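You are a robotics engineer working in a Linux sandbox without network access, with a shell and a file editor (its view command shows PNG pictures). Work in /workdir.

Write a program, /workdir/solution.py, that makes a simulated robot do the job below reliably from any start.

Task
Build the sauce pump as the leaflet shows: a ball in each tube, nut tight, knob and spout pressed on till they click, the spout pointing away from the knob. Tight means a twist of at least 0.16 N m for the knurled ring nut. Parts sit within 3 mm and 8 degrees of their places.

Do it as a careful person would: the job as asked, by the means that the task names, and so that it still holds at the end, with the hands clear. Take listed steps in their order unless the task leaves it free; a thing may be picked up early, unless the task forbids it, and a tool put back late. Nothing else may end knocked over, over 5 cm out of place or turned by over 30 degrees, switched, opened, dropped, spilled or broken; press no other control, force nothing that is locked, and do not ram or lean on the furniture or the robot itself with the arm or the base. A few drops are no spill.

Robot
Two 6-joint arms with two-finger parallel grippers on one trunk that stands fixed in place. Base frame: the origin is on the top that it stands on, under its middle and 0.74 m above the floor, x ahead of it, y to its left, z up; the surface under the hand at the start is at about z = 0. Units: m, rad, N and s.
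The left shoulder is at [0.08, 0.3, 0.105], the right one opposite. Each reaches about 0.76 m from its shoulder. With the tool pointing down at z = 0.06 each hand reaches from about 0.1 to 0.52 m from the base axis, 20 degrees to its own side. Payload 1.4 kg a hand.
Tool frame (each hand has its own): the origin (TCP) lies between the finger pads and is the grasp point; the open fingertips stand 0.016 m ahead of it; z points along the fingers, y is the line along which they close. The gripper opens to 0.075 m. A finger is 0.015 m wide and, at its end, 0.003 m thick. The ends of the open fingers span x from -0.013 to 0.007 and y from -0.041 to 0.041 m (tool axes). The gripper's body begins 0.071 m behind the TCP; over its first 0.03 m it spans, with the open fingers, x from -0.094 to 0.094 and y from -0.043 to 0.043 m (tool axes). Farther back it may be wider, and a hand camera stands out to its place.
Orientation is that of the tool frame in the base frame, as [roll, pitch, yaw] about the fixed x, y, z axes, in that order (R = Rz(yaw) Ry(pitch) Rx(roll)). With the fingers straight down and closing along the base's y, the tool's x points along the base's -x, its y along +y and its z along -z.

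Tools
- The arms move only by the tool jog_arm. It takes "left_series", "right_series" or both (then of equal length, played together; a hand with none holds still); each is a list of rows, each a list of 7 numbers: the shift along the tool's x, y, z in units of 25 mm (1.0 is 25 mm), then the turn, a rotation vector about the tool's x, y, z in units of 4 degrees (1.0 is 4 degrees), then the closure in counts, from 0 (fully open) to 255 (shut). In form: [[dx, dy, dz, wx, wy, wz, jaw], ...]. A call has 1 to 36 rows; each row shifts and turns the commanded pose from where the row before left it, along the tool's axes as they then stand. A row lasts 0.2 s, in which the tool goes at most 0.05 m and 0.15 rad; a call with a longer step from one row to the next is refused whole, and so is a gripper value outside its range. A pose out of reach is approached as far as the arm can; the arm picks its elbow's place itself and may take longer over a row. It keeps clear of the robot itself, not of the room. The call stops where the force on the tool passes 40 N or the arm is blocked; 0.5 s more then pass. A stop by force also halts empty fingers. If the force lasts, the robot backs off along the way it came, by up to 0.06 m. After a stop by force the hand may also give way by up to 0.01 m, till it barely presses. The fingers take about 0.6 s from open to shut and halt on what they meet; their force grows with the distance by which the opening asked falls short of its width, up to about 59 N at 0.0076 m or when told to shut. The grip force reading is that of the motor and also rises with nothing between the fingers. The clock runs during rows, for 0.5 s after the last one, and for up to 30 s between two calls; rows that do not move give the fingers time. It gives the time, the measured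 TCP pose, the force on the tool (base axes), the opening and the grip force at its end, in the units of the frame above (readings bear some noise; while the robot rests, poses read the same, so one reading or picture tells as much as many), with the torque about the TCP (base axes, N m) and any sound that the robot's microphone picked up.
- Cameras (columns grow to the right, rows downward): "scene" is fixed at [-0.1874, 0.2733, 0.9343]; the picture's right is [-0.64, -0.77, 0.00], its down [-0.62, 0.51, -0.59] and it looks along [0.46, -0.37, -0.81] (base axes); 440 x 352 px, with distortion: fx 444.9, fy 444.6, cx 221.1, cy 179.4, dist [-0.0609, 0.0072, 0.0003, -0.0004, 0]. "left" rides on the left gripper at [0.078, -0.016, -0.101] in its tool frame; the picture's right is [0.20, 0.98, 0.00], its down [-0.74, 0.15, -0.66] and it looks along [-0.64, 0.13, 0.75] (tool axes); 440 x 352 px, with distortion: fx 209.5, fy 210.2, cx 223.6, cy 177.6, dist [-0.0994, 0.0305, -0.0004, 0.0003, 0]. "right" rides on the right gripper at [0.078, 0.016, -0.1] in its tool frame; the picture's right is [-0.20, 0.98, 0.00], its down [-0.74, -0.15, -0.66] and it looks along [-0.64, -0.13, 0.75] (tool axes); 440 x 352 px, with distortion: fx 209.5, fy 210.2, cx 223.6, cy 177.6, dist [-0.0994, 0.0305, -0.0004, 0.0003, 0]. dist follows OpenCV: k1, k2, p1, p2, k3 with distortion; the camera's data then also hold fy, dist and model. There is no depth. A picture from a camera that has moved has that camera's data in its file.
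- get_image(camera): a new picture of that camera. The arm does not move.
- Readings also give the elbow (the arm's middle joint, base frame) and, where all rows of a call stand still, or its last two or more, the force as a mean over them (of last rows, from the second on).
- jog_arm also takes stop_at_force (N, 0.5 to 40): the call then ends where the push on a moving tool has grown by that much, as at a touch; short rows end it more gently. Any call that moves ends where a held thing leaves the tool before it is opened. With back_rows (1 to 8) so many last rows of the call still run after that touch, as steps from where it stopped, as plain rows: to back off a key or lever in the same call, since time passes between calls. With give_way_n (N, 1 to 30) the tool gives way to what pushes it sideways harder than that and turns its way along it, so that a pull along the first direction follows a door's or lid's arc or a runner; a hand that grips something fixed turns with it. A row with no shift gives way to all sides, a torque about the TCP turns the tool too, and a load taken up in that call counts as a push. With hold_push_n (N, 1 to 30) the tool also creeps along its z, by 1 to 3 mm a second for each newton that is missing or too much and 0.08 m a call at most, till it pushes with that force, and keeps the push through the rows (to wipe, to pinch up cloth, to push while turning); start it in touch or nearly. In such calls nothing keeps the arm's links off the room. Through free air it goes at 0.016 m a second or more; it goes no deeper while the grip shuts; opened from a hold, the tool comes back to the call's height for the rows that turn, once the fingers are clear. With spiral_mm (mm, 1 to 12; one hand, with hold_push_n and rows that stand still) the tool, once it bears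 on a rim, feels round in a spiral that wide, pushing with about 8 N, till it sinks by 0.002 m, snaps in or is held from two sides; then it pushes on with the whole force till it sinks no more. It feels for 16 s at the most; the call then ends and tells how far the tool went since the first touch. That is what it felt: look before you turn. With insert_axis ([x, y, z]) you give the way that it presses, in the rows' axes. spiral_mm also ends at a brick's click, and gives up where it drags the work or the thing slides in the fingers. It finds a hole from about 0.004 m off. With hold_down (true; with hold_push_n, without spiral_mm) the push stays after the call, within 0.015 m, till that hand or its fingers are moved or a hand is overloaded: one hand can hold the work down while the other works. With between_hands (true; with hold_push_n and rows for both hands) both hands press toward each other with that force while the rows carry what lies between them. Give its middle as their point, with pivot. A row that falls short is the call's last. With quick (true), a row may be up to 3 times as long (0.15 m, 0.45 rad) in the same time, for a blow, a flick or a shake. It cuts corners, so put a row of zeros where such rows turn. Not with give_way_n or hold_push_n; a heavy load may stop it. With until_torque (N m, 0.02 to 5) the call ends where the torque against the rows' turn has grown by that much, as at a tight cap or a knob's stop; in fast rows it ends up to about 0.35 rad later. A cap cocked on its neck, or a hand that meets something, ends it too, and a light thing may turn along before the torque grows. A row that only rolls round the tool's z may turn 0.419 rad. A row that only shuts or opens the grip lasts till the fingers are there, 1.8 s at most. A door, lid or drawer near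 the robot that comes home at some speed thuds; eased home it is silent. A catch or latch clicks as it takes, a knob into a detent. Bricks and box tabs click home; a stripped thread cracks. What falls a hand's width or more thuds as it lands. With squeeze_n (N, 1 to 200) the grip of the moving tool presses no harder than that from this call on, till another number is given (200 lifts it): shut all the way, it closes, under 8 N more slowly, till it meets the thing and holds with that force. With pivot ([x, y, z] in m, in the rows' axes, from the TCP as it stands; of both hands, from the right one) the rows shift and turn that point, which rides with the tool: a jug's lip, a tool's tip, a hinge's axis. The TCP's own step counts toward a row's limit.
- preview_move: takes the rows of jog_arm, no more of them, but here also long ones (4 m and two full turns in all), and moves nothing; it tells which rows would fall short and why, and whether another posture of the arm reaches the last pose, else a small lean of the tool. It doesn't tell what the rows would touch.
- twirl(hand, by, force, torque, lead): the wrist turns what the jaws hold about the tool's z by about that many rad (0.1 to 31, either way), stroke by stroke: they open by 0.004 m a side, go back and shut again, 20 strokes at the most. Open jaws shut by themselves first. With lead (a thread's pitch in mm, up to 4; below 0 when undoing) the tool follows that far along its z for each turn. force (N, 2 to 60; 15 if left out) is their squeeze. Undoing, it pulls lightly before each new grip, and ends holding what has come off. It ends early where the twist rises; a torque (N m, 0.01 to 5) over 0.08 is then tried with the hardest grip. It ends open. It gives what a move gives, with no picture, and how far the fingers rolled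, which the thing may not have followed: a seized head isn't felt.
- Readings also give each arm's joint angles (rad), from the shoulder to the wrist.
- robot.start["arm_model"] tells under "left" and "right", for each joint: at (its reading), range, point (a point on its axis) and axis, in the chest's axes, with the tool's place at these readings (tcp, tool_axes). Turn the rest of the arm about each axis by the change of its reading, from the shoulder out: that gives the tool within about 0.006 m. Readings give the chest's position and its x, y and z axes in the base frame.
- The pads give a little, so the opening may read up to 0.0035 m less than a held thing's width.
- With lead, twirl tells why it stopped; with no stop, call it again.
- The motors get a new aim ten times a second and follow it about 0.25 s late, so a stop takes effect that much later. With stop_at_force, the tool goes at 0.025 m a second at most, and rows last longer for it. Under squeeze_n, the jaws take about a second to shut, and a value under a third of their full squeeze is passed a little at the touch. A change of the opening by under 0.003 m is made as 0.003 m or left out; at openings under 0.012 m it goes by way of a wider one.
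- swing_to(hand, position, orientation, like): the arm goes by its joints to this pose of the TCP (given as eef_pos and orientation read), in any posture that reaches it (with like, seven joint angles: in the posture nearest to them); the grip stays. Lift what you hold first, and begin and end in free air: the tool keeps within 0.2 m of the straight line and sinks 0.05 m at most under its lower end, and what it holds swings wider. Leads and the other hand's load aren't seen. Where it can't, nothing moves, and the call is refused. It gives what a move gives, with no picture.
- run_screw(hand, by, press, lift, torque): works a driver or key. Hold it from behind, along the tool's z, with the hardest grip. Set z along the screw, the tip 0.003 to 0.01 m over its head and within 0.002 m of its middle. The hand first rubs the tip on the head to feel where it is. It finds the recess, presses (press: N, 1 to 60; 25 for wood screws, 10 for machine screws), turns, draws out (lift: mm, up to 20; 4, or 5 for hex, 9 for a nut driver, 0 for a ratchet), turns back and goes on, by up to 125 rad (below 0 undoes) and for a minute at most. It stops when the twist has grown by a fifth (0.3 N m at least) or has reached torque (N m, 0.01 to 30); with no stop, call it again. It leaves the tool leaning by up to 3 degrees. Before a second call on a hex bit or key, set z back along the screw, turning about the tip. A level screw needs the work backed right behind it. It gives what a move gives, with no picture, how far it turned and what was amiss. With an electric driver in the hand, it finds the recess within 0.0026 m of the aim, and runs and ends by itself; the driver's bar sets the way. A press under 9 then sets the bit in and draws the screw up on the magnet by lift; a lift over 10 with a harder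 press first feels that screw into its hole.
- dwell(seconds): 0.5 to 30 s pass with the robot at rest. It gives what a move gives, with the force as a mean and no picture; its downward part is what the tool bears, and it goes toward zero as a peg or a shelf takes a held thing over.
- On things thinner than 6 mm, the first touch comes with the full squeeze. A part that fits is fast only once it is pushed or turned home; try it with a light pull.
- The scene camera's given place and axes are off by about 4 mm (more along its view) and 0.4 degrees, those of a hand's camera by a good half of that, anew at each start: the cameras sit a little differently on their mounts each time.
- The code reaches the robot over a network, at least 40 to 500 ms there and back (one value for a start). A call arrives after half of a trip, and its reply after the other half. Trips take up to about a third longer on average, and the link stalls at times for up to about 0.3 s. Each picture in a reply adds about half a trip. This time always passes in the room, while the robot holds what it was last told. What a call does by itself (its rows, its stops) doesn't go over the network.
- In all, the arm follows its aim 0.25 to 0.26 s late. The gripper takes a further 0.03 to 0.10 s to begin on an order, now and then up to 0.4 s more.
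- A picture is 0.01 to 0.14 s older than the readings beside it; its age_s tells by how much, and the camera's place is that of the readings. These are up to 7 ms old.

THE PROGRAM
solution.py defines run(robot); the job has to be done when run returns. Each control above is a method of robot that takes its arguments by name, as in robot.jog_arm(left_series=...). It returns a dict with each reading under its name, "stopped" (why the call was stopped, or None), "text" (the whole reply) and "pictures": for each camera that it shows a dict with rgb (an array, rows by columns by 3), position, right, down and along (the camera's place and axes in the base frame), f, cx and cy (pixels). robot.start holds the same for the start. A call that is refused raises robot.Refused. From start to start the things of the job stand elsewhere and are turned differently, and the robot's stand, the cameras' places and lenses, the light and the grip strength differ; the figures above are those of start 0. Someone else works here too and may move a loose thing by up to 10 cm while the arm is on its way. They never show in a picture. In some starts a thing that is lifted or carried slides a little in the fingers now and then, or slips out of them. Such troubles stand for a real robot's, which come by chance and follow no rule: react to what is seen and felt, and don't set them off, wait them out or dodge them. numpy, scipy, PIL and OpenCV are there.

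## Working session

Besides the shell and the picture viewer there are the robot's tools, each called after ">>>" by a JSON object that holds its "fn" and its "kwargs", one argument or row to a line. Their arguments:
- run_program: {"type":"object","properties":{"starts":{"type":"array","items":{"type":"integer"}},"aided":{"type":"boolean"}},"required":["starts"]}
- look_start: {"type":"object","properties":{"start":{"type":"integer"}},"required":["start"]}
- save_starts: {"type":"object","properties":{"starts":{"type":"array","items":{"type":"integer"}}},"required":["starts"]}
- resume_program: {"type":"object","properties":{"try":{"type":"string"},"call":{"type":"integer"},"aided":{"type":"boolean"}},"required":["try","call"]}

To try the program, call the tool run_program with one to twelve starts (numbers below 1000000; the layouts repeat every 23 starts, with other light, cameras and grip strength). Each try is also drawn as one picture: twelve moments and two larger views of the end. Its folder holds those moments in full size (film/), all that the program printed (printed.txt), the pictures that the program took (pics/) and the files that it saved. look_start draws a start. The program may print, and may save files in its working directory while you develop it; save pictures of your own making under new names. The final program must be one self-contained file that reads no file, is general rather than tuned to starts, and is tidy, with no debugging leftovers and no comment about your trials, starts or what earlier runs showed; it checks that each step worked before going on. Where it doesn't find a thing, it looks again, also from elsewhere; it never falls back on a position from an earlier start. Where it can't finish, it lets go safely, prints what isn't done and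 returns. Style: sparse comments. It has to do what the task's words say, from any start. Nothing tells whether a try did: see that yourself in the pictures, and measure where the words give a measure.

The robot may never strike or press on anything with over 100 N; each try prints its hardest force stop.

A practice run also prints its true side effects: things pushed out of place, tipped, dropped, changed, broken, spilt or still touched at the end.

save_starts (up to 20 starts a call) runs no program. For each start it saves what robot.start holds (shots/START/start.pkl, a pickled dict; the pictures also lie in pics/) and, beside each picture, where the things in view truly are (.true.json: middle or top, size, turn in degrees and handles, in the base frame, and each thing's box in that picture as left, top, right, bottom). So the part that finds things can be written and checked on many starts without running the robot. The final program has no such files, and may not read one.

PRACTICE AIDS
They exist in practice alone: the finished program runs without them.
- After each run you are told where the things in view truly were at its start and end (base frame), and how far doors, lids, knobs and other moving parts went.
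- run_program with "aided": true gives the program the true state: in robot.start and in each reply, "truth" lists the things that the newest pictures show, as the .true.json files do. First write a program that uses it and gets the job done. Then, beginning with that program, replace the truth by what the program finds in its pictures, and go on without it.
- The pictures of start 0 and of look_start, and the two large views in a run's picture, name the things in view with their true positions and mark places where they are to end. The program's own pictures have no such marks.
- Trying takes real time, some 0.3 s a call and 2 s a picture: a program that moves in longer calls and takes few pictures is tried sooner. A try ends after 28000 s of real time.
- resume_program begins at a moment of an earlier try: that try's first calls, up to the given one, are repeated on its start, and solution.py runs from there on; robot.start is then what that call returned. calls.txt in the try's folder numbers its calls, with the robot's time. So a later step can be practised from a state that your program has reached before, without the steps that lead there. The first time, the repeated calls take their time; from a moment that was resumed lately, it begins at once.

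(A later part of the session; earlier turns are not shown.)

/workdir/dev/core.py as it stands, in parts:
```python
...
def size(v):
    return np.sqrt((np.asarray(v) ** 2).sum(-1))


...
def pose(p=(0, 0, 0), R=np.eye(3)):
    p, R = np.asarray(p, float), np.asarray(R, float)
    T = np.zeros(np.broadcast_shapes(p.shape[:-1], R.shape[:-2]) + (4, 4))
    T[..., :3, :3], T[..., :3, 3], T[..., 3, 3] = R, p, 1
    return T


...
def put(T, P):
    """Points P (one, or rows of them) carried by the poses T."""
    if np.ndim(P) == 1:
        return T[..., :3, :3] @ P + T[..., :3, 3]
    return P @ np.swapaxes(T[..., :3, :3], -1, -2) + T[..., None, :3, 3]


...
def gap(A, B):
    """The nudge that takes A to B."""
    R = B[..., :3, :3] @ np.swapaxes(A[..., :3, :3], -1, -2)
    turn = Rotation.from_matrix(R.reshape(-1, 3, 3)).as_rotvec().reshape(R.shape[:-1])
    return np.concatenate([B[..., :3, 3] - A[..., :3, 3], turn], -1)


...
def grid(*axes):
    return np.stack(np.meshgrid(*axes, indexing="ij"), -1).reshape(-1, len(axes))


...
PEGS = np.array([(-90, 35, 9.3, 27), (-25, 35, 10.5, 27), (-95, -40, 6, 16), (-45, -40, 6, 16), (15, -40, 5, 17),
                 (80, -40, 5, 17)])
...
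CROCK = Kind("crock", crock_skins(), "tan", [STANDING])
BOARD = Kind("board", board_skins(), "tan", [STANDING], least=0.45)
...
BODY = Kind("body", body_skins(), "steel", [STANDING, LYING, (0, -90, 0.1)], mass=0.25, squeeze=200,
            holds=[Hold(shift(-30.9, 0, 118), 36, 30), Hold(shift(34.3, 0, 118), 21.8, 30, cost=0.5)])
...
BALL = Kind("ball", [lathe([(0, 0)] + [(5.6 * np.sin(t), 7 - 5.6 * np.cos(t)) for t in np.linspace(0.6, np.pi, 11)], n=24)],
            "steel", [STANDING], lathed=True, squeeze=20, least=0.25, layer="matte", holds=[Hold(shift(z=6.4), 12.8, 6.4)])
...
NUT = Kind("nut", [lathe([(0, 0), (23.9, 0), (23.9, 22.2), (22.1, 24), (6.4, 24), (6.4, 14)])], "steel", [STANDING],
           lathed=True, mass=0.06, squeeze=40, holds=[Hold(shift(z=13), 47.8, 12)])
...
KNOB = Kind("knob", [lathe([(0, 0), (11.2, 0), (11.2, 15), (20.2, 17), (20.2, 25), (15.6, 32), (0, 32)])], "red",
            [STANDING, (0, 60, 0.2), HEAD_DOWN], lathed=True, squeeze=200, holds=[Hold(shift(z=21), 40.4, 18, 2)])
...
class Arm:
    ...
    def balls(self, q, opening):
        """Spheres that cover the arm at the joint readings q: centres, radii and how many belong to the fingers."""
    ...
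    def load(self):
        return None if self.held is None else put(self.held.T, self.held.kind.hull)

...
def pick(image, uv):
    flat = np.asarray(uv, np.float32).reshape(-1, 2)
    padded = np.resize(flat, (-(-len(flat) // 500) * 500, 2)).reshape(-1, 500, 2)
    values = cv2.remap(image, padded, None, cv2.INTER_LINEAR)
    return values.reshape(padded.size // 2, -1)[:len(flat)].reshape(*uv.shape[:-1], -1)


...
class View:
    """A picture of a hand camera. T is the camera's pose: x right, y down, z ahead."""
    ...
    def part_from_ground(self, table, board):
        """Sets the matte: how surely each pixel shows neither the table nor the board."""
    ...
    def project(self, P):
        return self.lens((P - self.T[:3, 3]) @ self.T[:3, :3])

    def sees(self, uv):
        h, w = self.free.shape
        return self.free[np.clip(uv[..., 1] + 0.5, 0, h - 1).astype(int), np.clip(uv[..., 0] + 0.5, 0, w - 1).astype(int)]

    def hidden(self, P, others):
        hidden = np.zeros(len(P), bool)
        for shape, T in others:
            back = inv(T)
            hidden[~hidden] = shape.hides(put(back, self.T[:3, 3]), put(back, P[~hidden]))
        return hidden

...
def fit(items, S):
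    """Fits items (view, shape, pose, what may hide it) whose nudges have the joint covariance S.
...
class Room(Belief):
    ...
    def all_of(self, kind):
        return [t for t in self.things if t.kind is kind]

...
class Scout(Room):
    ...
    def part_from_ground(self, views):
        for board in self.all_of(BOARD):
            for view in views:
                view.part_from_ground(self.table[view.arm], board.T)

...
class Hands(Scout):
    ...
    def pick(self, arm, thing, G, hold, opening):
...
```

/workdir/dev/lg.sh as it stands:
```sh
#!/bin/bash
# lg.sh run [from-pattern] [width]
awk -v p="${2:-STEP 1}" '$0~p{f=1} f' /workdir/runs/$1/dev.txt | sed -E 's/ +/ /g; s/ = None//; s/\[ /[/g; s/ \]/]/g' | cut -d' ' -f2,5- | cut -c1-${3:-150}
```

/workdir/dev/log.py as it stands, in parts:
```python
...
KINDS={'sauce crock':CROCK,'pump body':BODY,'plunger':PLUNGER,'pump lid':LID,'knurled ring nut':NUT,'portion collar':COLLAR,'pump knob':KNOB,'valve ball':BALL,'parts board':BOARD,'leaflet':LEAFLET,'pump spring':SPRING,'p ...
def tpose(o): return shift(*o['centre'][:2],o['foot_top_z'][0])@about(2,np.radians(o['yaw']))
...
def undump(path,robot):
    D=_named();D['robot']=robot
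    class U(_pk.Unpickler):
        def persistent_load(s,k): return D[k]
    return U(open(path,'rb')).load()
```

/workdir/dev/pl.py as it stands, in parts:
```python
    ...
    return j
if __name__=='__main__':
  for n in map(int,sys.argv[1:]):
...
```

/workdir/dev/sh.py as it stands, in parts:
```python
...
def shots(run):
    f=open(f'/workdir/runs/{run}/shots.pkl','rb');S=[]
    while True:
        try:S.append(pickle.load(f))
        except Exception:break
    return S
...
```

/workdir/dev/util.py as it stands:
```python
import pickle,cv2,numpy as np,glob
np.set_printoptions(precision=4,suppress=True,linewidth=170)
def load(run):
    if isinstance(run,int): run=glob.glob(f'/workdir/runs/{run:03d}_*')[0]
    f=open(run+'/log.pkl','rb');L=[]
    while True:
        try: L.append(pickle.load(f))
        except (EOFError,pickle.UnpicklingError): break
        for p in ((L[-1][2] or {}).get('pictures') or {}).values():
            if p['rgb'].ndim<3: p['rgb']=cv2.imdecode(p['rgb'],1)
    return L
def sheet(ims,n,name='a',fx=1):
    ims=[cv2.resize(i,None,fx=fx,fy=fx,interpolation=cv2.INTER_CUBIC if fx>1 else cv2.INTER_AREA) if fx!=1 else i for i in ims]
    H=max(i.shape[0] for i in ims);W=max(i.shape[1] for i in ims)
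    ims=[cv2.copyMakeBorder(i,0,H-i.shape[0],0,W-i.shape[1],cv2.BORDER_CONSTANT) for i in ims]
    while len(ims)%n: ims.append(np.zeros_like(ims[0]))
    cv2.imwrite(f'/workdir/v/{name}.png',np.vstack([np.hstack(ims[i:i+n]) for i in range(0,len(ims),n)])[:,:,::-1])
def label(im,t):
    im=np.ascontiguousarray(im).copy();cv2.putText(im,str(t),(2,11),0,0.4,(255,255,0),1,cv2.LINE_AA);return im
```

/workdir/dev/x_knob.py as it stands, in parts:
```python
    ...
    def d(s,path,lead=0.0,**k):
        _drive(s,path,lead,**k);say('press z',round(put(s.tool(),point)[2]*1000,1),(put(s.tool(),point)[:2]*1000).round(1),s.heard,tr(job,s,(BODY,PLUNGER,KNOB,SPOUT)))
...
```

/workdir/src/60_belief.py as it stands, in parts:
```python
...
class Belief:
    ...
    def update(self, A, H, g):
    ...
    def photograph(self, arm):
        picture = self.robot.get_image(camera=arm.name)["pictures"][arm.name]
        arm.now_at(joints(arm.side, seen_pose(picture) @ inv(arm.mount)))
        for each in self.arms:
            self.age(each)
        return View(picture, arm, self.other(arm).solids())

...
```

View /workdir/v/a.png

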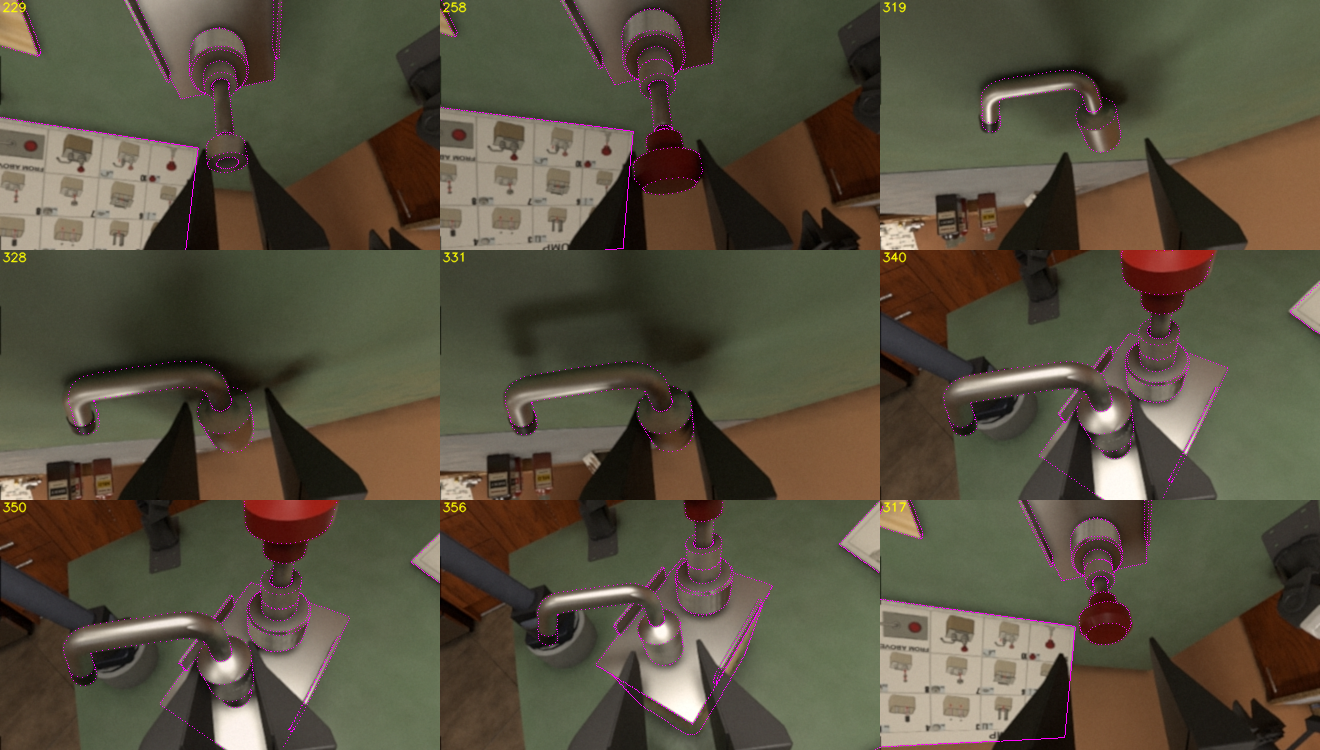

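```bash
cd /workdir; dev/lg.sh 019_start1 "STEP 12" 200 | grep -E "reach|height"; cd dev; python - <<'E'
import pickle,numpy as np
np.set_printoptions(precision=4,suppress=True,linewidth=200)
f=open('../runs/019_start1/log.pkl','rb');L=[]
while 1:
    try: L.append(pickle.load(f))
    except EOFError: break
for n in range(333,356):
    nm,a,r=L[n]
    if nm=='jog_arm': print(n,len(a['right_series']),np.array(r['right_eef_pos']),r['right_ft_force'],r['right_wrist_torque'],np.array(r['right_joint angles']),r['right_gripper_width'])
E
```

```text
323 reach T[548. -547. 34.4]l138y139 0.002 miss [0.8 0.4 0.1] bias [-3. -23. 16. -2. 1. -3.]
327 reach T[559. -556.6 17.9]l138y139 0.001 miss [0. 0.2 -1.2] bias [1. -14. 13. -1. 2. -4.]
337 reach T[165.9 -127.4 160.6]l115y90 0.001 miss [0.1 0.4 -0.6] bias [15. -36. -3. 0. 3. 34.]
339 reach T[166. -127.2 160.4]l115y90 0.001 miss [-0.4 0.4 0.4] bias [15. -36. -3. 0. 3. 34.]
341 height right seat 8 = 0.007
341 height right seat 8 = 0.007
342 height right seat 8 = 0.007
349 reach T[166.8 -127.1 160.3]l115y90 0.001 miss [0.9 0.2 0.2] bias [19. -38. -2. -2. 2. 40.]
351 height right seat 8 = 0.012
352 height right seat 8 = 0.004
352 height right seat 8 = 0.004
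353 height right seat 8 = 0.005
333 3 [ 0.1749 -0.1292  0.1628] [-0.1, 1.5, -0.7] [-0.09, 0.0, -0.03] [ 0.019 -0.754  0.     2.688  1.031  0.447  1.794] 0.0288
335 9 [ 0.1715 -0.1295  0.1538] [-0.4, -0.3, -0.4] [-0.03, -0.04, 0.02] [ 0.017 -0.737  0.     2.716  1.025  0.443  1.773] 0.0288
336 9 [ 0.1708 -0.1286  0.1559] [-0.4, -0.6, -0.6] [-0.03, -0.01, 0.03] [ 0.024 -0.757  0.     2.714  1.023  0.449  1.794] 0.0288
337 9 [ 0.1703 -0.1284  0.159 ] [0.1, -1.5, -2.0] [-0.02, -0.03, 0.06] [ 0.03  -0.773  0.     2.707  1.028  0.449  1.812] 0.0288
339 9 [ 0.1704 -0.1281  0.1578] [0.0, -0.1, -1.1] [0.03, -0.01, 0.0] [ 0.035 -0.766  0.     2.71   1.019  0.449  1.812] 0.0288
341 8 [ 0.1706 -0.1281  0.1481] [-1.9, -0.1, 1.1] [-0.1, 0.01, -0.01] [ 0.031 -0.752  0.     2.745  0.977  0.445  1.805] 0.0288
342 3 [ 0.1717 -0.1279  0.1476] [-2.9, 0.8, 3.2] [-0.29, 0.03, -0.08] [ 0.026 -0.745  0.     2.756  0.956  0.433  1.792] 0.0288
343 9 [ 0.1711 -0.1278  0.1665] [-0.5, -1.4, -3.7] [0.0, -0.07, -0.02] [ 0.03  -0.775  0.     2.688  1.042  0.436  1.812] 0.0288
344 3 [ 0.173  -0.1292  0.1633] [-0.6, 1.9, -2.0] [0.05, 0.0, 0.01] [ 0.017 -0.74   0.     2.681  1.061  0.442  1.78 ] 0.0288
346 9 [ 0.1747 -0.1294  0.1551] [-0.5, 0.1, 0.1] [-0.01, 0.03, -0.02] [ 0.017 -0.728  0.     2.707  1.019  0.447  1.782] 0.0288
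347 9 [ 0.1709 -0.128   0.1568] [0.5, -2.4, 1.1] [0.02, 0.02, 0.05] [ 0.031 -0.756  0.     2.712  1.018  0.447  1.808] 0.0288
348 9 [ 0.1715 -0.1284  0.1564] [0.3, 0.4, -1.6] [0.0, -0.01, -0.01] [ 0.026 -0.757  0.     2.712  1.023  0.449  1.806] 0.0288
349 9 [ 0.1705 -0.1281  0.1575] [-1.5, 2.7, -1.4] [-0.05, -0.03, -0.04] [ 0.031 -0.757  0.     2.707  1.028  0.449  1.798] 0.0288
351 8 [ 0.1712 -0.1271  0.1523] [-2.5, -0.5, 2.5] [-0.14, 0.11, -0.01] [ 0.035 -0.747  0.     2.74   0.977  0.428  1.815] 0.0288
352 17 [ 0.171  -0.1286  0.1447] [-1.1, 0.1, 0.4] [0.03, -0.01, 0.05] [ 0.033 -0.754  0.     2.744  0.981  0.471  1.813] 0.0288
353 3 [ 0.1714 -0.1275  0.1456] [-0.9, -2.4, 2.8] [-0.33, 0.04, -0.05] [ 0.037 -0.747  0.     2.754  0.956  0.449  1.812] 0.0288
354 1 [ 0.1724 -0.1275  0.145 ] [-0.4, -1.3, 2.5] [-0.05, 0.11, -0.02] [ 0.035 -0.735  0.     2.754  0.951  0.447  1.81 ] 0.0397
355 5 [ 0.1713 -0.1639  0.1573] [-1.5, 4.5, -2.4] [0.07, 0.0, -0.08] [-0.312 -0.44   0.     2.62   1.473  0.511  1.054] 0.0397
```

View /workdir/runs/019_start1/film.png

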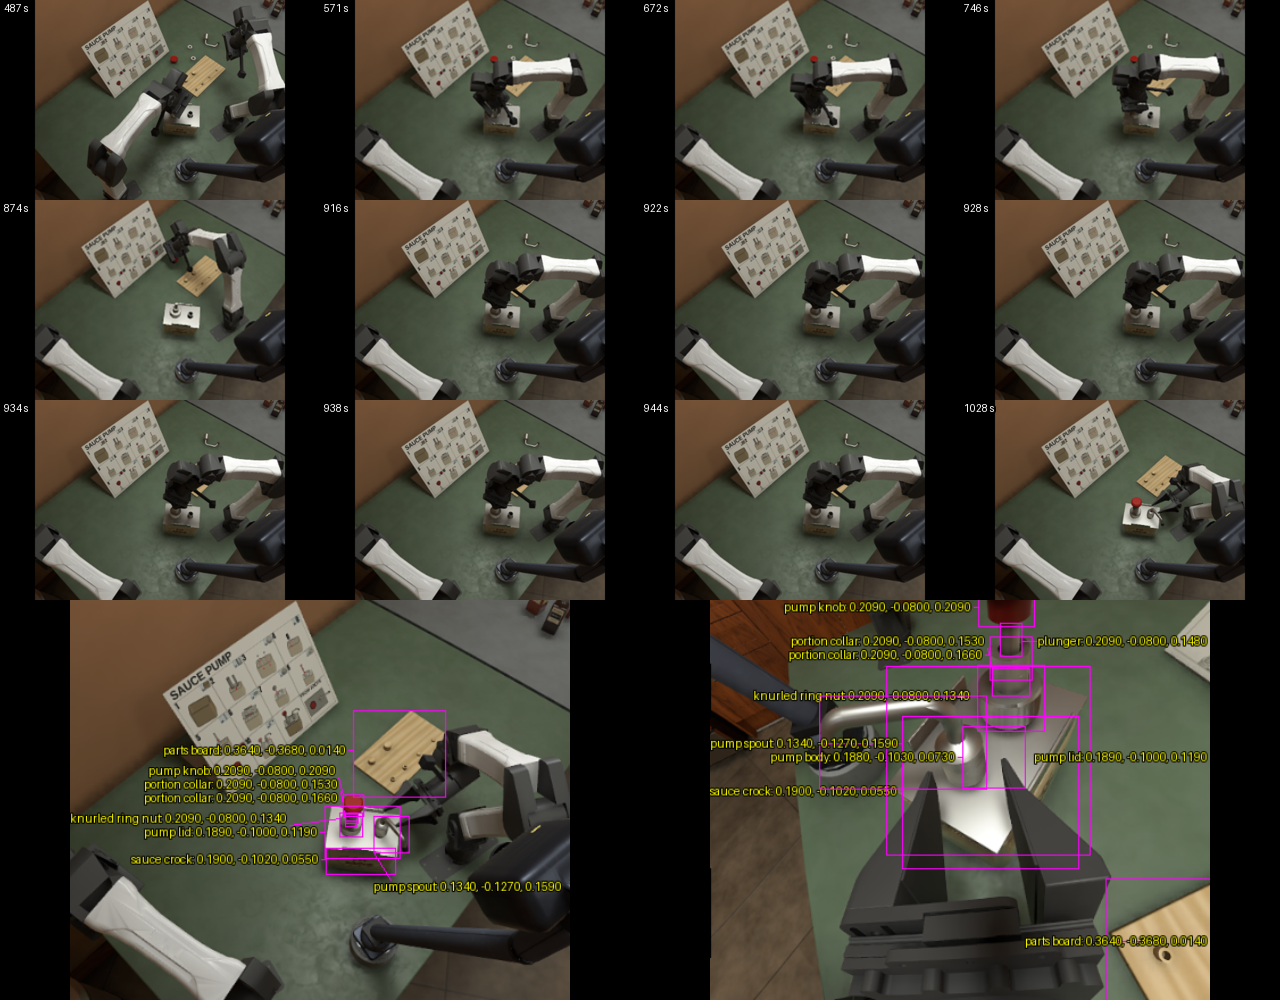

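```bash
cd /workdir/dev; export OMP_NUM_THREADS=1 OPENBLAS_NUM_THREADS=1; cat > cmd.py <<'E'
"""cmd.py run from to [side]: integrates the commanded pose and prints its lead over the reading"""
import sys,pickle
from core import *
np.set_printoptions(precision=1,suppress=True,linewidth=200)
f=open(f'../runs/{sys.argv[1]}/log.pkl','rb');L=[]
while 1:
    try: L.append(pickle.load(f))
    except EOFError: break
s=sys.argv[4] if len(sys.argv)>4 else 'right'
P=lambda r:pose(r[s+'_eef_pos'],Rotation.from_euler('xyz',r[s+'_orientation']).as_matrix())
C=None
for n,(nm,a,r) in enumerate(L):
    if nm=='swing_to' and a['hand']==s: C=pose(a['position'],Rotation.from_euler('xyz',a['orientation']).as_matrix())
    if nm=='jog_arm' and s+'_series' in a:
        if C is None: C=P(r);continue
        for row in a[s+'_series']: C=C@pose(np.array(row[:3])*.025,Rotation.from_rotvec(np.radians(4)*np.array(row[3:6])).as_matrix())
        if int(sys.argv[2])<=n<=int(sys.argv[3]):
            x=gap(P(r),C);print(n,len(a[s+'_series']),'lead',x[:3]*1000,x[3:]*1000,'F',r[s+'_ft_force'],[l[:150] for l in r['text'].splitlines() if not l.startswith(('left','right','chest','time'))])
E
python cmd.py 019_start1 252 330
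```

```text
252 9 lead [-1.5  1.2  2.1] [ 0.7 -6.3  2.7] F [-0.9, 0.9, 1.6] []
253 9 lead [-2.   0.4  4.4] [  7.  -12.    1.6] F [-2.0, -0.1, -3.5] []
254 9 lead [-1.3  0.6  3. ] [ 0.1 -6.3 -0.8] F [0.4, 0.0, -0.2] []
256 9 lead [-0.7  0.8  3. ] [ 1.2 -6.6 -2.3] F [1.8, 0.9, 1.8] []
257 9 lead [-1.   0.5  2.5] [-0.1 -8.1  0.9] F [-1.1, -1.5, -3.2] []
259 8 lead [-1.2  0.7  2.6] [ 3.8 -7.8 -2.5] F [-1.2, -0.9, -1.6] []
260 2 lead [-1.2  0.5  2.8] [ 5.9 -8.5 -4. ] F [-0.5, -1.6, -3.2] []
261 5 lead [-4.8 -3.4 -2.6] [-23.   15.4  -4.9] F [2.2, 0.9, 3.5] []
264 5 lead [ -9.6  -8.7 -10.4] [-62.6  40.7   0.6] F [1.0, 3.3, 8.5] []
267 5 lead [-11.2 -13.2 -16.5] [-89.5  63.6  -0.3] F [0.3, 1.4, 9.9] []
270 5 lead [-14.4 -16.7 -21.1] [-114.7   78.1    2.1] F [0.0, -0.1, 8.8] []
273 5 lead [-16.4 -20.6 -25.2] [-140.2   95.1    2.4] F [0.1, -0.5, 9.3] []
276 5 lead [-19.5 -24.3 -29.3] [-165.8  113.5    4. ] F [-0.1, 0.5, 14.5] []
279 5 lead [-21.4 -27.8 -33.1] [-187.4  131.8    3.8] F [0.3, 1.5, 15.3] []
282 5 lead [-24.1 -32.2 -35.1] [-207.8  144.1    4.1] F [0.4, 0.1, 15.0] ['heard: snap']
285 5 lead [-27.7 -35.8 -39.6] [-231.9  160.     5.3] F [-0.4, 0.9, 18.3] []
288 5 lead [-30.2 -39.6 -42.5] [-254.8  175.6    3.9] F [-0.3, 0.0, 21.1] []
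291 5 lead [-32.8 -44.4 -47.2] [-280.6  194.     3.4] F [0.3, 0.6, 23.0] []
294 5 lead [-36.2 -48.5 -50.2] [-309.5  213.4    5. ] F [1.1, 1.4, 26.4] []
297 5 lead [-39.2 -53.2 -52.6] [-332.4  232.     6. ] F [0.2, -1.1, 26.4] []
300 5 lead [-42.9 -57.4 -55.3] [-357.1  248.5    6.1] F [-1.4, 0.2, 30.6] []
303 5 lead [-45.5 -62.4 -57.7] [-383.9  265.6    2.1] F [1.2, 1.1, 33.3] []
306 5 lead [-49.1 -66.8 -59.6] [-409.2  284.5    4.3] F [-0.3, 0.8, 36.3] []
309 5 lead [-51.5 -71.7 -61.6] [-435.   301.3    2.3] F [0.6, 0.7, 35.0] []
312 7 lead [-2.9  0.7  4.4] [1.7 0.2 1.7] F [-1.1, -1.6, -4.2] []
315 1 lead [-3.1  0.8  4.4] [1.7 0.2 3.7] F [0.1, 0.7, 0.1] []
316 6 lead [-2.   0.1  3.3] [-0.4 -2.4 -6.3] F [0.8, -3.1, -5.7] []
318 27 lead [-1.7 -1.  -4.9] [ 2.   9.1 -3.7] F [-1.6, 0.1, 0.6] []
320 12 lead [ 1.7 -1.1  8.6] [-12.5 -11.8  -0.6] F [5.2, -1.4, -1.4] []
321 10 lead [-1.4 -1.   6.2] [-5.3 -5.5  2.8] F [-2.3, 1.2, -1.9] []
322 10 lead [-1.7 -2.5  7.6] [-9.4 -8.6 -3.3] F [4.5, -2.7, -0.5] []
323 10 lead [-0.3 -1.3  7.3] [-10.4 -10.4  -3.2] F [-1.3, 0.6, -1.1] []
325 11 lead [-0.7 -0.5  3.1] [-4.9 -1.  -1. ] F [5.7, -2.7, 0.7] []
326 10 lead [0.1 0.5 3.4] [-7.  -0.1  4.4] F [-4.4, 2.1, -2.7] []
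327 10 lead [-0.6 -0.5  2.5] [-4.9 -3.6 -1.2] F [1.7, 0.3, -0.3] []
329 2 lead [-0.7 -0.7  2.7] [-4.9 -3.6 -1.2] F [-3.2, 0.8, 0.1] []
330 5 lead [ 2.2 -2.5 21.9] [-19.7 -31.6  -2.8] F [-0.4, 0.1, -3.3] []
```

```bash
cd /workdir/dev; export OMP_NUM_THREADS=1 OPENBLAS_NUM_THREADS=1; python cmd.py 019_start1 331 356; sed -n '/^def nudge/,/^def lever/p' ../src/10_geometry.py
```

```text
332 36 lead [-2.9  1.6  3.4] [18.8 10.9  8.9] F [-0.9, -1.6, 1.8] []
333 3 lead [-3.4  1.3  3.5] [13.3 -2.   5.9] F [-0.1, 1.5, -0.7] []
335 9 lead [-0.7  0.8  4.3] [  5.7 -12.8  -1.2] F [-0.4, -0.3, -0.4] []
336 9 lead [-0.9  0.9  5.5] [  8.3 -10.7   0.5] F [-0.4, -0.6, -0.6] []
337 9 lead [-0.8  1.1  4.1] [ 9.7 -9.7  2.3] F [0.1, -1.5, -2.0] []
339 9 lead [-1.2  1.1  5.2] [ 8.7 -9.1  1.8] F [0.0, -0.1, -1.1] []
341 8 lead [-0.5  1.   2.5] [ 4.8 -8.  -0. ] F [-1.9, -0.1, 1.1] []
342 3 lead [-1.4  0.8 -2. ] [-7.5  5.2 -3.5] F [-2.9, 0.8, 3.2] []
343 9 lead [-1.7  1.3  7.3] [10.1 -8.3  5.2] F [-0.5, -1.4, -3.7] []
344 3 lead [0.1 0.4 4.3] [ -4.1 -14.9  -2.3] F [-0.6, 1.9, -2.0] []
346 9 lead [-2.3  1.3  4.5] [ 8.8 -6.1  0.8] F [-0.5, 0.1, 0.1] []
347 9 lead [-1.1  0.9  4.4] [ 9.  -5.8 -1.6] F [0.5, -2.4, 1.1] []
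348 9 lead [-1.5  1.4  5.4] [ 9.8 -8.4  3.4] F [0.3, 0.4, -1.6] []
349 9 lead [-0.6  1.4  5.1] [11.6 -3.4 -3. ] F [-1.5, 2.7, -1.4] []
351 8 lead [-0.9  0.6 -1.6] [-11.6 -11.1  -4.4] F [-2.5, -0.5, 2.5] []
352 17 lead [-1.   0.9  1.6] [-1.8  3.6 -2.4] F [-1.1, 0.1, 0.4] []
353 3 lead [-0.9  1.   0.1] [10.3 -1.1 -1.3] F [-0.9, -2.4, 2.8] []
354 1 lead [-1.9  1.   0.7] [ 7.4 -6.7 -2. ] F [-0.4, -1.3, 2.5] []
355 5 lead [-0.4 -0.6  2.2] [-7.  -4.   3.9] F [-1.5, 4.5, -2.4] []
def nudge(T, x):
    """T shifted by x[:3] and turned about its own origin by x[3:]."""
    return pose(T[..., :3, 3] + x[..., :3], rotation(x[..., 3:]) @ T[..., :3, :3])


def gap(A, B):
    """The nudge that takes A to B."""
    R = B[..., :3, :3] @ np.swapaxes(A[..., :3, :3], -1, -2)
    turn = Rotation.from_matrix(R.reshape(-1, 3, 3)).as_rotvec().reshape(R.shape[:-1])
    return np.concatenate([B[..., :3, 3] - A[..., :3, 3], turn], -1)


def lever(r):
```

```bash
cd /workdir
dev/lg.sh 016_start3 "STEP 3" 130 | grep -vE "reach" | head -24; cat dev/fg.py dev/rp.py
```

```text
96 ==== STEP 3 second_ball
96 plan ball seat = (right T[-2.6 -4.5 18.]l165y-120 . 0.020 seat 16) T[-2.6 -4.5 18.]l165y-120
96 > pick right ball T[-2.6 -4.5 18.]l165y-120 . 0.020
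98 look right ball = True boar+59 croc+39 coll+78 spou+31 spri+30 ball+59/0.9mm
101 look right ball croc+53 coll+83 
104 look right ball = False croc+54 coll+82 ball-12/0.1mm
104 !! pick the ball has moved
104 TROUBLE the ball has moved
105 > locate ball . (. 0.130)
105 best_guess ball . ball (. 0.130) = (0.261 0.482 T[333.7 -282.5 10.9]l0y101 0)
107 look right leaf+88 boar+57 croc+52 knob+60 lid+33 body+36 coll+74 coll+74 spou+49 spri+38 ball+64
107 best_guess ball . ball (. 0.130) = (0.267 0.581 T[382.5 -311.2 11.7]l0y-172 0)
107 plan ball seat = (right T[4.5 2.6 18.]l165y30 . 0.020 seat 6) T[4.5 2.6 18.]l165y30
107 > pick right ball T[4.5 2.6 18.]l165y30 . 0.020
109 look right ball = True leaf+90 boar+61 croc+40 knob+58 coll+73 spou+36 spri+29 ball+63/1.2mm
112 look right ball = True leaf+85 boar+64 croc+32 knob+64 coll+76 spou+32 spri+33 ball+32/0.2mm
116 look right ball = False boar+60 croc+32 knob+60 coll+79 ball-4/0.0mm
116 !! pick the ball has moved
116 TROUBLE the ball has moved
117 > locate ball . (. 0.130)
117 best_guess ball . ball (. 0.130) = (0.225 0.457 T[332.8 -281.3 10.]l0y7 0)
119 look right leaf+92 boar+59 croc+50 knob+63 body+44 coll+70 ball-5
119 best_guess ball . ball (. 0.130) = (0.386 0.584 T[377. -301.8 6.9]l0y33 0)
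119 plan ball seat = (right T[-5. -1.3 18.]l165y-165 . 0.033 seat 19) T[-5. -1.3 18.]l165y-165
from rp import *
D=pickle.load(open('/tmp/cal.pkl','rb'))
def mk(d):
    v=View.__new__(View);v.__dict__.update(d);v.others=[];return v
ims=[]
for a in ('013_start0','013_start3','013_start9','013_start7','013_start11','013_start1'):
    V,tr=D[a];B=[tpose(o) for o in tr if o['name']=='parts board'][0]
    V=[mk(d) for d in V if d['found'] and d['arm']=='right'];cells=grid(np.arange(.1,.5,.02),np.arange(-.45,.45,.02),[0]);t=np.median(np.vstack([chroma(pick(v.rgb,v.project(cells)))[v.sees(v.project(cells))] for v in V]),0);P=put(B,BOARD.hull)
    v=max(V,key=lambda v:v.sees(v.project(P)).mean()-2*size(v.T[:3,3]-B[:3,3]))
    v.part_from_ground(t,B);u=np.clip(v.project(B[None,:3,3])[0].astype(int),[130,100],[310,150]);s=np.s_[u[1]-100:u[1]+100,u[0]-130:u[0]+130]
    ims+=[v.rgb[s],np.dstack([v.matte]*3)[s]]
sheet(ims,4,fx=1)
"""offline replay helpers"""
from util import *
import core as C, json
from core import *
exec(open('/workdir/dev/log.py').read())
class Stub:
    def __init__(s,L): s.start=L[0][2]; s.next=None
    def get_image(s,camera): return s.next
def alltruth(n):
    D={}
    for f in glob.glob(f'/workdir/shots/{n%23}/pics/*.true.json'):
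        t=json.load(open(f))
        for o in (t if isinstance(t,list) else t['things']): D[(o['name'],tuple(o['centre']))]=o
    return list(D.values())
def logtruth(L):
    D={}
    for n,a,r in L:
        for o in r.get('truth') or []:
            k=o['name']
            if k in KINDS and not any(p['name']==k and size(np.subtract(p['centre'],o['centre']))<.004 for p in D.values()): D[len(D)]=o
    return list(D.values())
def replay(L,room,upto=None):
    for i,(n,a,r) in enumerate(L[:upto]):
        if n=='get_image' and a['camera']!='scene':
            room.robot.next=r
            v=room.photograph(room.arms[a['camera']=='right']); v.i=i
            yield v
        elif n in('jog_arm','swing_to'):
            for arm in room.arms:
                if arm.name+'_series' in a or a.get('hand')==arm.name: arm.read(r)
def overlay(v,things,fx=2,col=(255,0,255),T=None):
    im=cv2.resize(v.rgb,None,fx=fx,fy=fx,interpolation=cv2.INTER_CUBIC)
    sol=[(t.kind.shape,t.where()) if hasattr(t,'kind') else t for t in things]
    for k,(sh,T) in enumerate(sol):
        i=v.visible_edges(sh,T,[s for j,s in enumerate(sol) if j!=k])
        P=put(T,sh.P[i]);uv=v.project(P);uv=uv[v.sees(uv)]
        for u in ((uv+.5)*fx-.5).round().astype(int):
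            if 0<=u[1]<im.shape[0] and 0<=u[0]<im.shape[1]: im[u[1],u[0]]=col
    return im
ORD=[CROCK,BOARD,LEAFLET,KNOB,BODY,LID,NUT,COLLAR,PLUNGER,SPRING,SPOUT,BALL]
def calibrated(path):
    L=load(path);room=Room(Stub(L));tr=logtruth(L)
    for o in tr:
        if o['tilt']<3 and KINDS[o['name']] not in (SPRING,BALL): room.add(KINDS[o['name']],tpose(o),resting(.0005,.006))
    V=[]
    for v in replay(L,room):
        if not any(w.arm is v.arm for w in V): room.sight_fingers(v)
        v.res=room.observe(v,room.things)
        V.append(v)
    return room,V,tr
```

```bash
cd /workdir/dev; export OMP_NUM_THREADS=1 OPENBLAS_NUM_THREADS=1; cat > bl.py <<'E'
"""bl.py runs..: crops of the balls with matte and support"""
import sys
from rp import *
ims=[]
def views(run):
    L=load(f'../runs/{run}/log.pkl');job=undump(f'../runs/{run}/state1.pkl',None)
    f=open(f'../runs/{run}/shots.pkl','rb');S={}
    while 1:
        try: s=pickle.load(f);S[s[0]]=s
        except EOFError: break
    for n,(_,T,things,_) in S.items():
        if L[n][0]!='get_image': continue
        name=L[n][1]['camera'];arm=job.arms[name=='right']
        arm.width=[r[name+'_gripper_width'] for _,_,r in L[:n] if name+'_gripper_width' in r][-1]
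        v=View(L[n][2]['pictures'][name],arm,[]);v.T=T
        yield n,v,things,job
if __name__=='__main__':
  for run in sys.argv[1:]:
    for n,v,things,job in views(run):
        for k,T in things:
            c=put(T,BALL.shape.middle);uv=v.project(c);far=size(c-v.T[:3,3])
            if k=='ball' and far<.2 and v.sees(uv) and n>45:
                v.part_from_ground(job.table[v.arm],[T for k,T in things if k=='board'][0])
                r=fit([(v,BALL.shape,T,[])],np.diag([.001]*3+[0]*3)**2)
                cut=lambda im:cv2.resize(cv2.getRectSubPix(im,(44,44),tuple(uv)),None,fx=1.5,fy=1.5)
                im=np.vstack([cut(v.rgb),cut(np.dstack([v.matte]*3))]);cv2.putText(im,f'{n} {r[3][0]*100:.0f}',(0,10),0,.35,(255,255,0));ims.append(im)
  sheet(ims,19,fx=1)
E
python bl.py 016_start1 016_start3 016_start4 016_start5
```

```text
Traceback (most recent call last):
  File "/workdir/dev/bl.py", line 19, in <module>
    for n,v,things,job in views(run):
                          ~~~~~^^^^^
  File "/workdir/dev/bl.py", line 6, in views
    L=load(f'../runs/{run}/log.pkl');job=undump(f'../runs/{run}/state1.pkl',None)
  File "/workdir/dev/util.py", line 5, in load
    f=open(run+'/log.pkl','rb');L=[]
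NotADirectoryError: [Errno 20] Not a directory: '../runs/016_start1/log.pkl/log.pkl'
```

View /workdir/v/a.png

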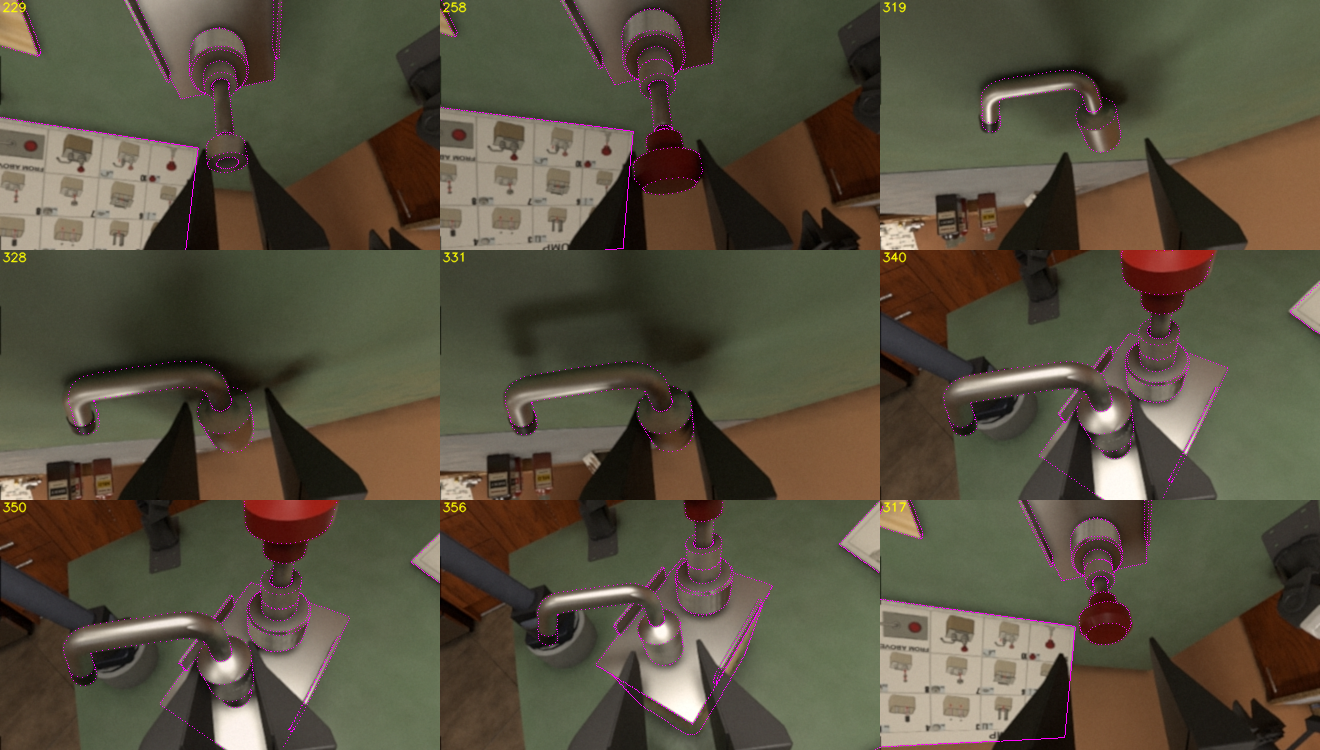

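```bash
cd /workdir/dev; export OMP_NUM_THREADS=1 OPENBLAS_NUM_THREADS=1; rm ../v/a.png; sed -i "s#load(f'../runs/{run}/log.pkl')#load(f'../runs/{run}')#" bl.py; mv cmd.py lead.py; python bl.py 016_start1 016_start3 016_start4 016_start5
```

```text
(no output)
```

View /workdir/v/a.png

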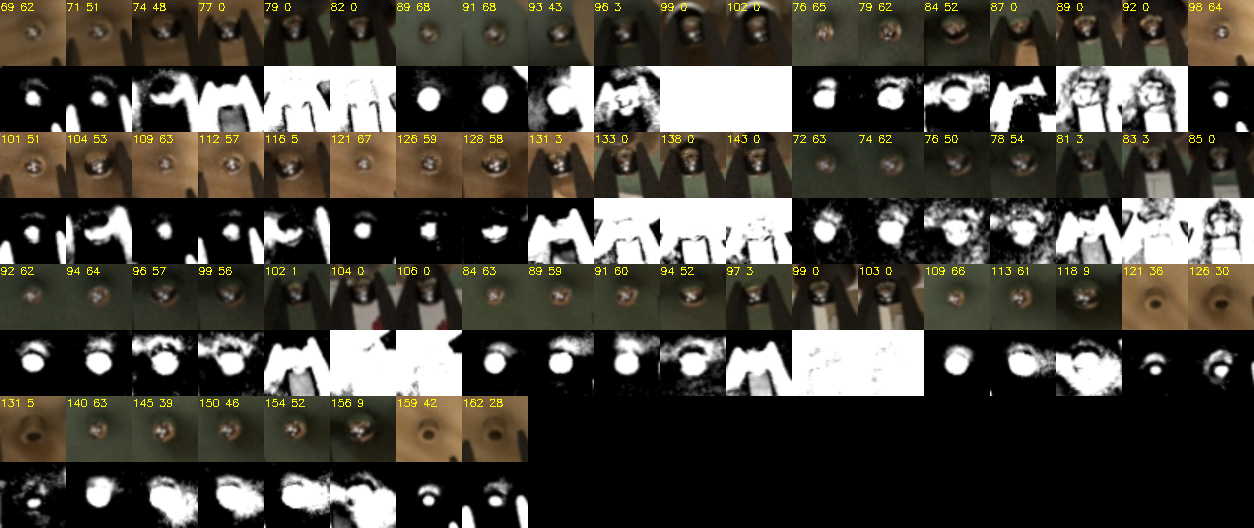

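```bash
cd /workdir/dev; export OMP_NUM_THREADS=1 OPENBLAS_NUM_THREADS=1; cat > bl2.py <<'E'
from bl import *
import collections
R=collections.defaultdict(list)
for run in sys.argv[1:]:
    st=undump(f'../runs/{run}/state1.pkl',None);balls=[put(t.T,BALL.shape.middle) for t in st.all_of(BALL)];B=st.all_of(BOARD)[0].T
    for n,v,things,job in views(run):
        g=np.log(v.rgb[...,1:].mean(2).astype(np.float32)+12);g=cv2.GaussianBlur(g,(0,0),.6)
        hat=cv2.morphologyEx(g,cv2.MORPH_TOPHAT,np.ones((5,5)))
        def val(c):
            uv=v.project(c);far=size(c-v.T[:3,3])
            if not v.sees(uv) or far>.45 or v.hidden(c[None],[(t.kind.shape,t.T) for t in st.things if t.kind not in(BALL,BOARD)])[0]: return
            return far,pick(hat,uv+grid(*[np.linspace(-.8,.8,9)]*2)*210*.0056/far).max()
        for k,T in things:
            c=put(T,BALL.shape.middle)
            if k=='ball' and min(size(np.array(balls)-c))<.012 and (r:=val(c)): R['ball',min(int(r[0]*10),4)].append(r[1])
        for x,y,r_,z in PEGS:
            if r:=val(put(B,np.array([x,y,z-3])/1000)): R['peg',min(int(r[0]*10),4)].append(r[1])
        if r:=val(put(B,np.array([.05,.03,.017]))): R['wood',min(int(r[0]*10),4)].append(r[1])
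        if r:=val(balls[0]+[.03,0,0]): R['table',min(int(r[0]*10),4)].append(r[1])
for k in sorted(R): print(k,len(R[k]),np.percentile(R[k],[0,10,50,90,100]).round(2))
E
python bl2.py 016_start1 016_start3 016_start4 016_start5
```

```text
('ball', 1) 38 [0.53 0.59 0.75 0.94 1.03]
('ball', 2) 2 [0.06 0.12 0.34 0.56 0.62]
('ball', 3) 6 [0.66 0.69 0.81 0.91 0.92]
('ball', 4) 3 [0.52 0.52 0.52 0.61 0.63]
('peg', 1) 84 [0.02 0.04 0.36 0.72 0.84]
('peg', 2) 72 [0.   0.04 0.12 0.72 0.88]
('peg', 3) 171 [0.   0.04 0.09 0.64 1.12]
('peg', 4) 53 [0.   0.04 0.25 0.57 0.66]
('table', 1) 20 [0.03 0.04 0.05 0.08 0.79]
('table', 2) 13 [0.02 0.03 0.03 0.05 0.05]
('table', 3) 22 [0.01 0.02 0.03 0.09 0.1 ]
('table', 4) 7 [0.03 0.03 0.03 0.07 0.11]
('wood', 0) 3 [0.03 0.03 0.04 0.05 0.06]
('wood', 1) 12 [0.02 0.02 0.03 0.04 0.04]
('wood', 2) 16 [0.01 0.02 0.04 0.09 0.09]
('wood', 3) 16 [0.03 0.03 0.04 0.08 0.09]
('wood', 4) 7 [0.04 0.04 0.05 0.09 0.1 ]
```

```bash
cd /workdir/dev; export OMP_NUM_THREADS=1 OPENBLAS_NUM_THREADS=1; cat > _t.py <<'E'
from rp import *
D=pickle.load(open('/tmp/cal.pkl','rb'))
def mk(d):
    v=View.__new__(View);v.__dict__.update(d);v.others=[];return v
for a in D:
    V,tr=D[a];V=[mk(d) for d in V if d['found']];out=[]
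    sol=[(KINDS[o['name']].shape,tpose(o)) for o in tr if KINDS[o['name']] in (CROCK,BODY,KNOB,NUT)]
    for v in V:
        g=np.log(v.rgb[...,1].astype(np.float32)+12);g=cv2.GaussianBlur(g,(0,0),.6)
        hat=cv2.morphologyEx(g,cv2.MORPH_TOPHAT,np.ones((5,5)))
        for o in tr:
            if o['name']=='valve ball':
                c=np.r_[o['centre'][:2],np.mean(o['foot_top_z'])];uv=v.project(c);far=size(c-v.T[:3,3])
                if v.sees(uv) and far<.42 and not v.hidden(c[None],sol)[0]: out.append(pick(hat,uv+grid(*[np.linspace(-.8,.8,9)]*2)*210*.0056/far).max())
    print(a,len(out),np.sort(out).round(2)[:7],np.median(out).round(2))
E
python _t.py
```

```text
013_start0 12 [0.38 0.39 0.4  0.4  0.4  0.46 0.46] 0.46
013_start1 5 [0.24 0.27 0.5  0.53 0.54] 0.5
013_start3 8 [0.24 0.34 0.42 0.46 0.49 0.49 0.58] 0.47
013_start4 6 [0.32 0.33 0.39 0.44 0.61 0.74] 0.41
013_start5 5 [0.33 0.47 0.6  0.65 0.79] 0.6
013_start6 3 [0.53 0.69 0.93] 0.69
013_start7 8 [0.44 0.58 0.65 0.68 0.74 0.75 0.75] 0.71
013_start8 11 [0.34 0.37 0.38 0.41 0.43 0.45 0.46] 0.45
013_start9 1 [0.83] 0.83
013_start10 9 [0.45 0.47 0.48 0.55 0.61 0.69 0.7 ] 0.61
013_start11 6 [0.16 0.31 0.37 0.38 0.46 0.52] 0.38
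```

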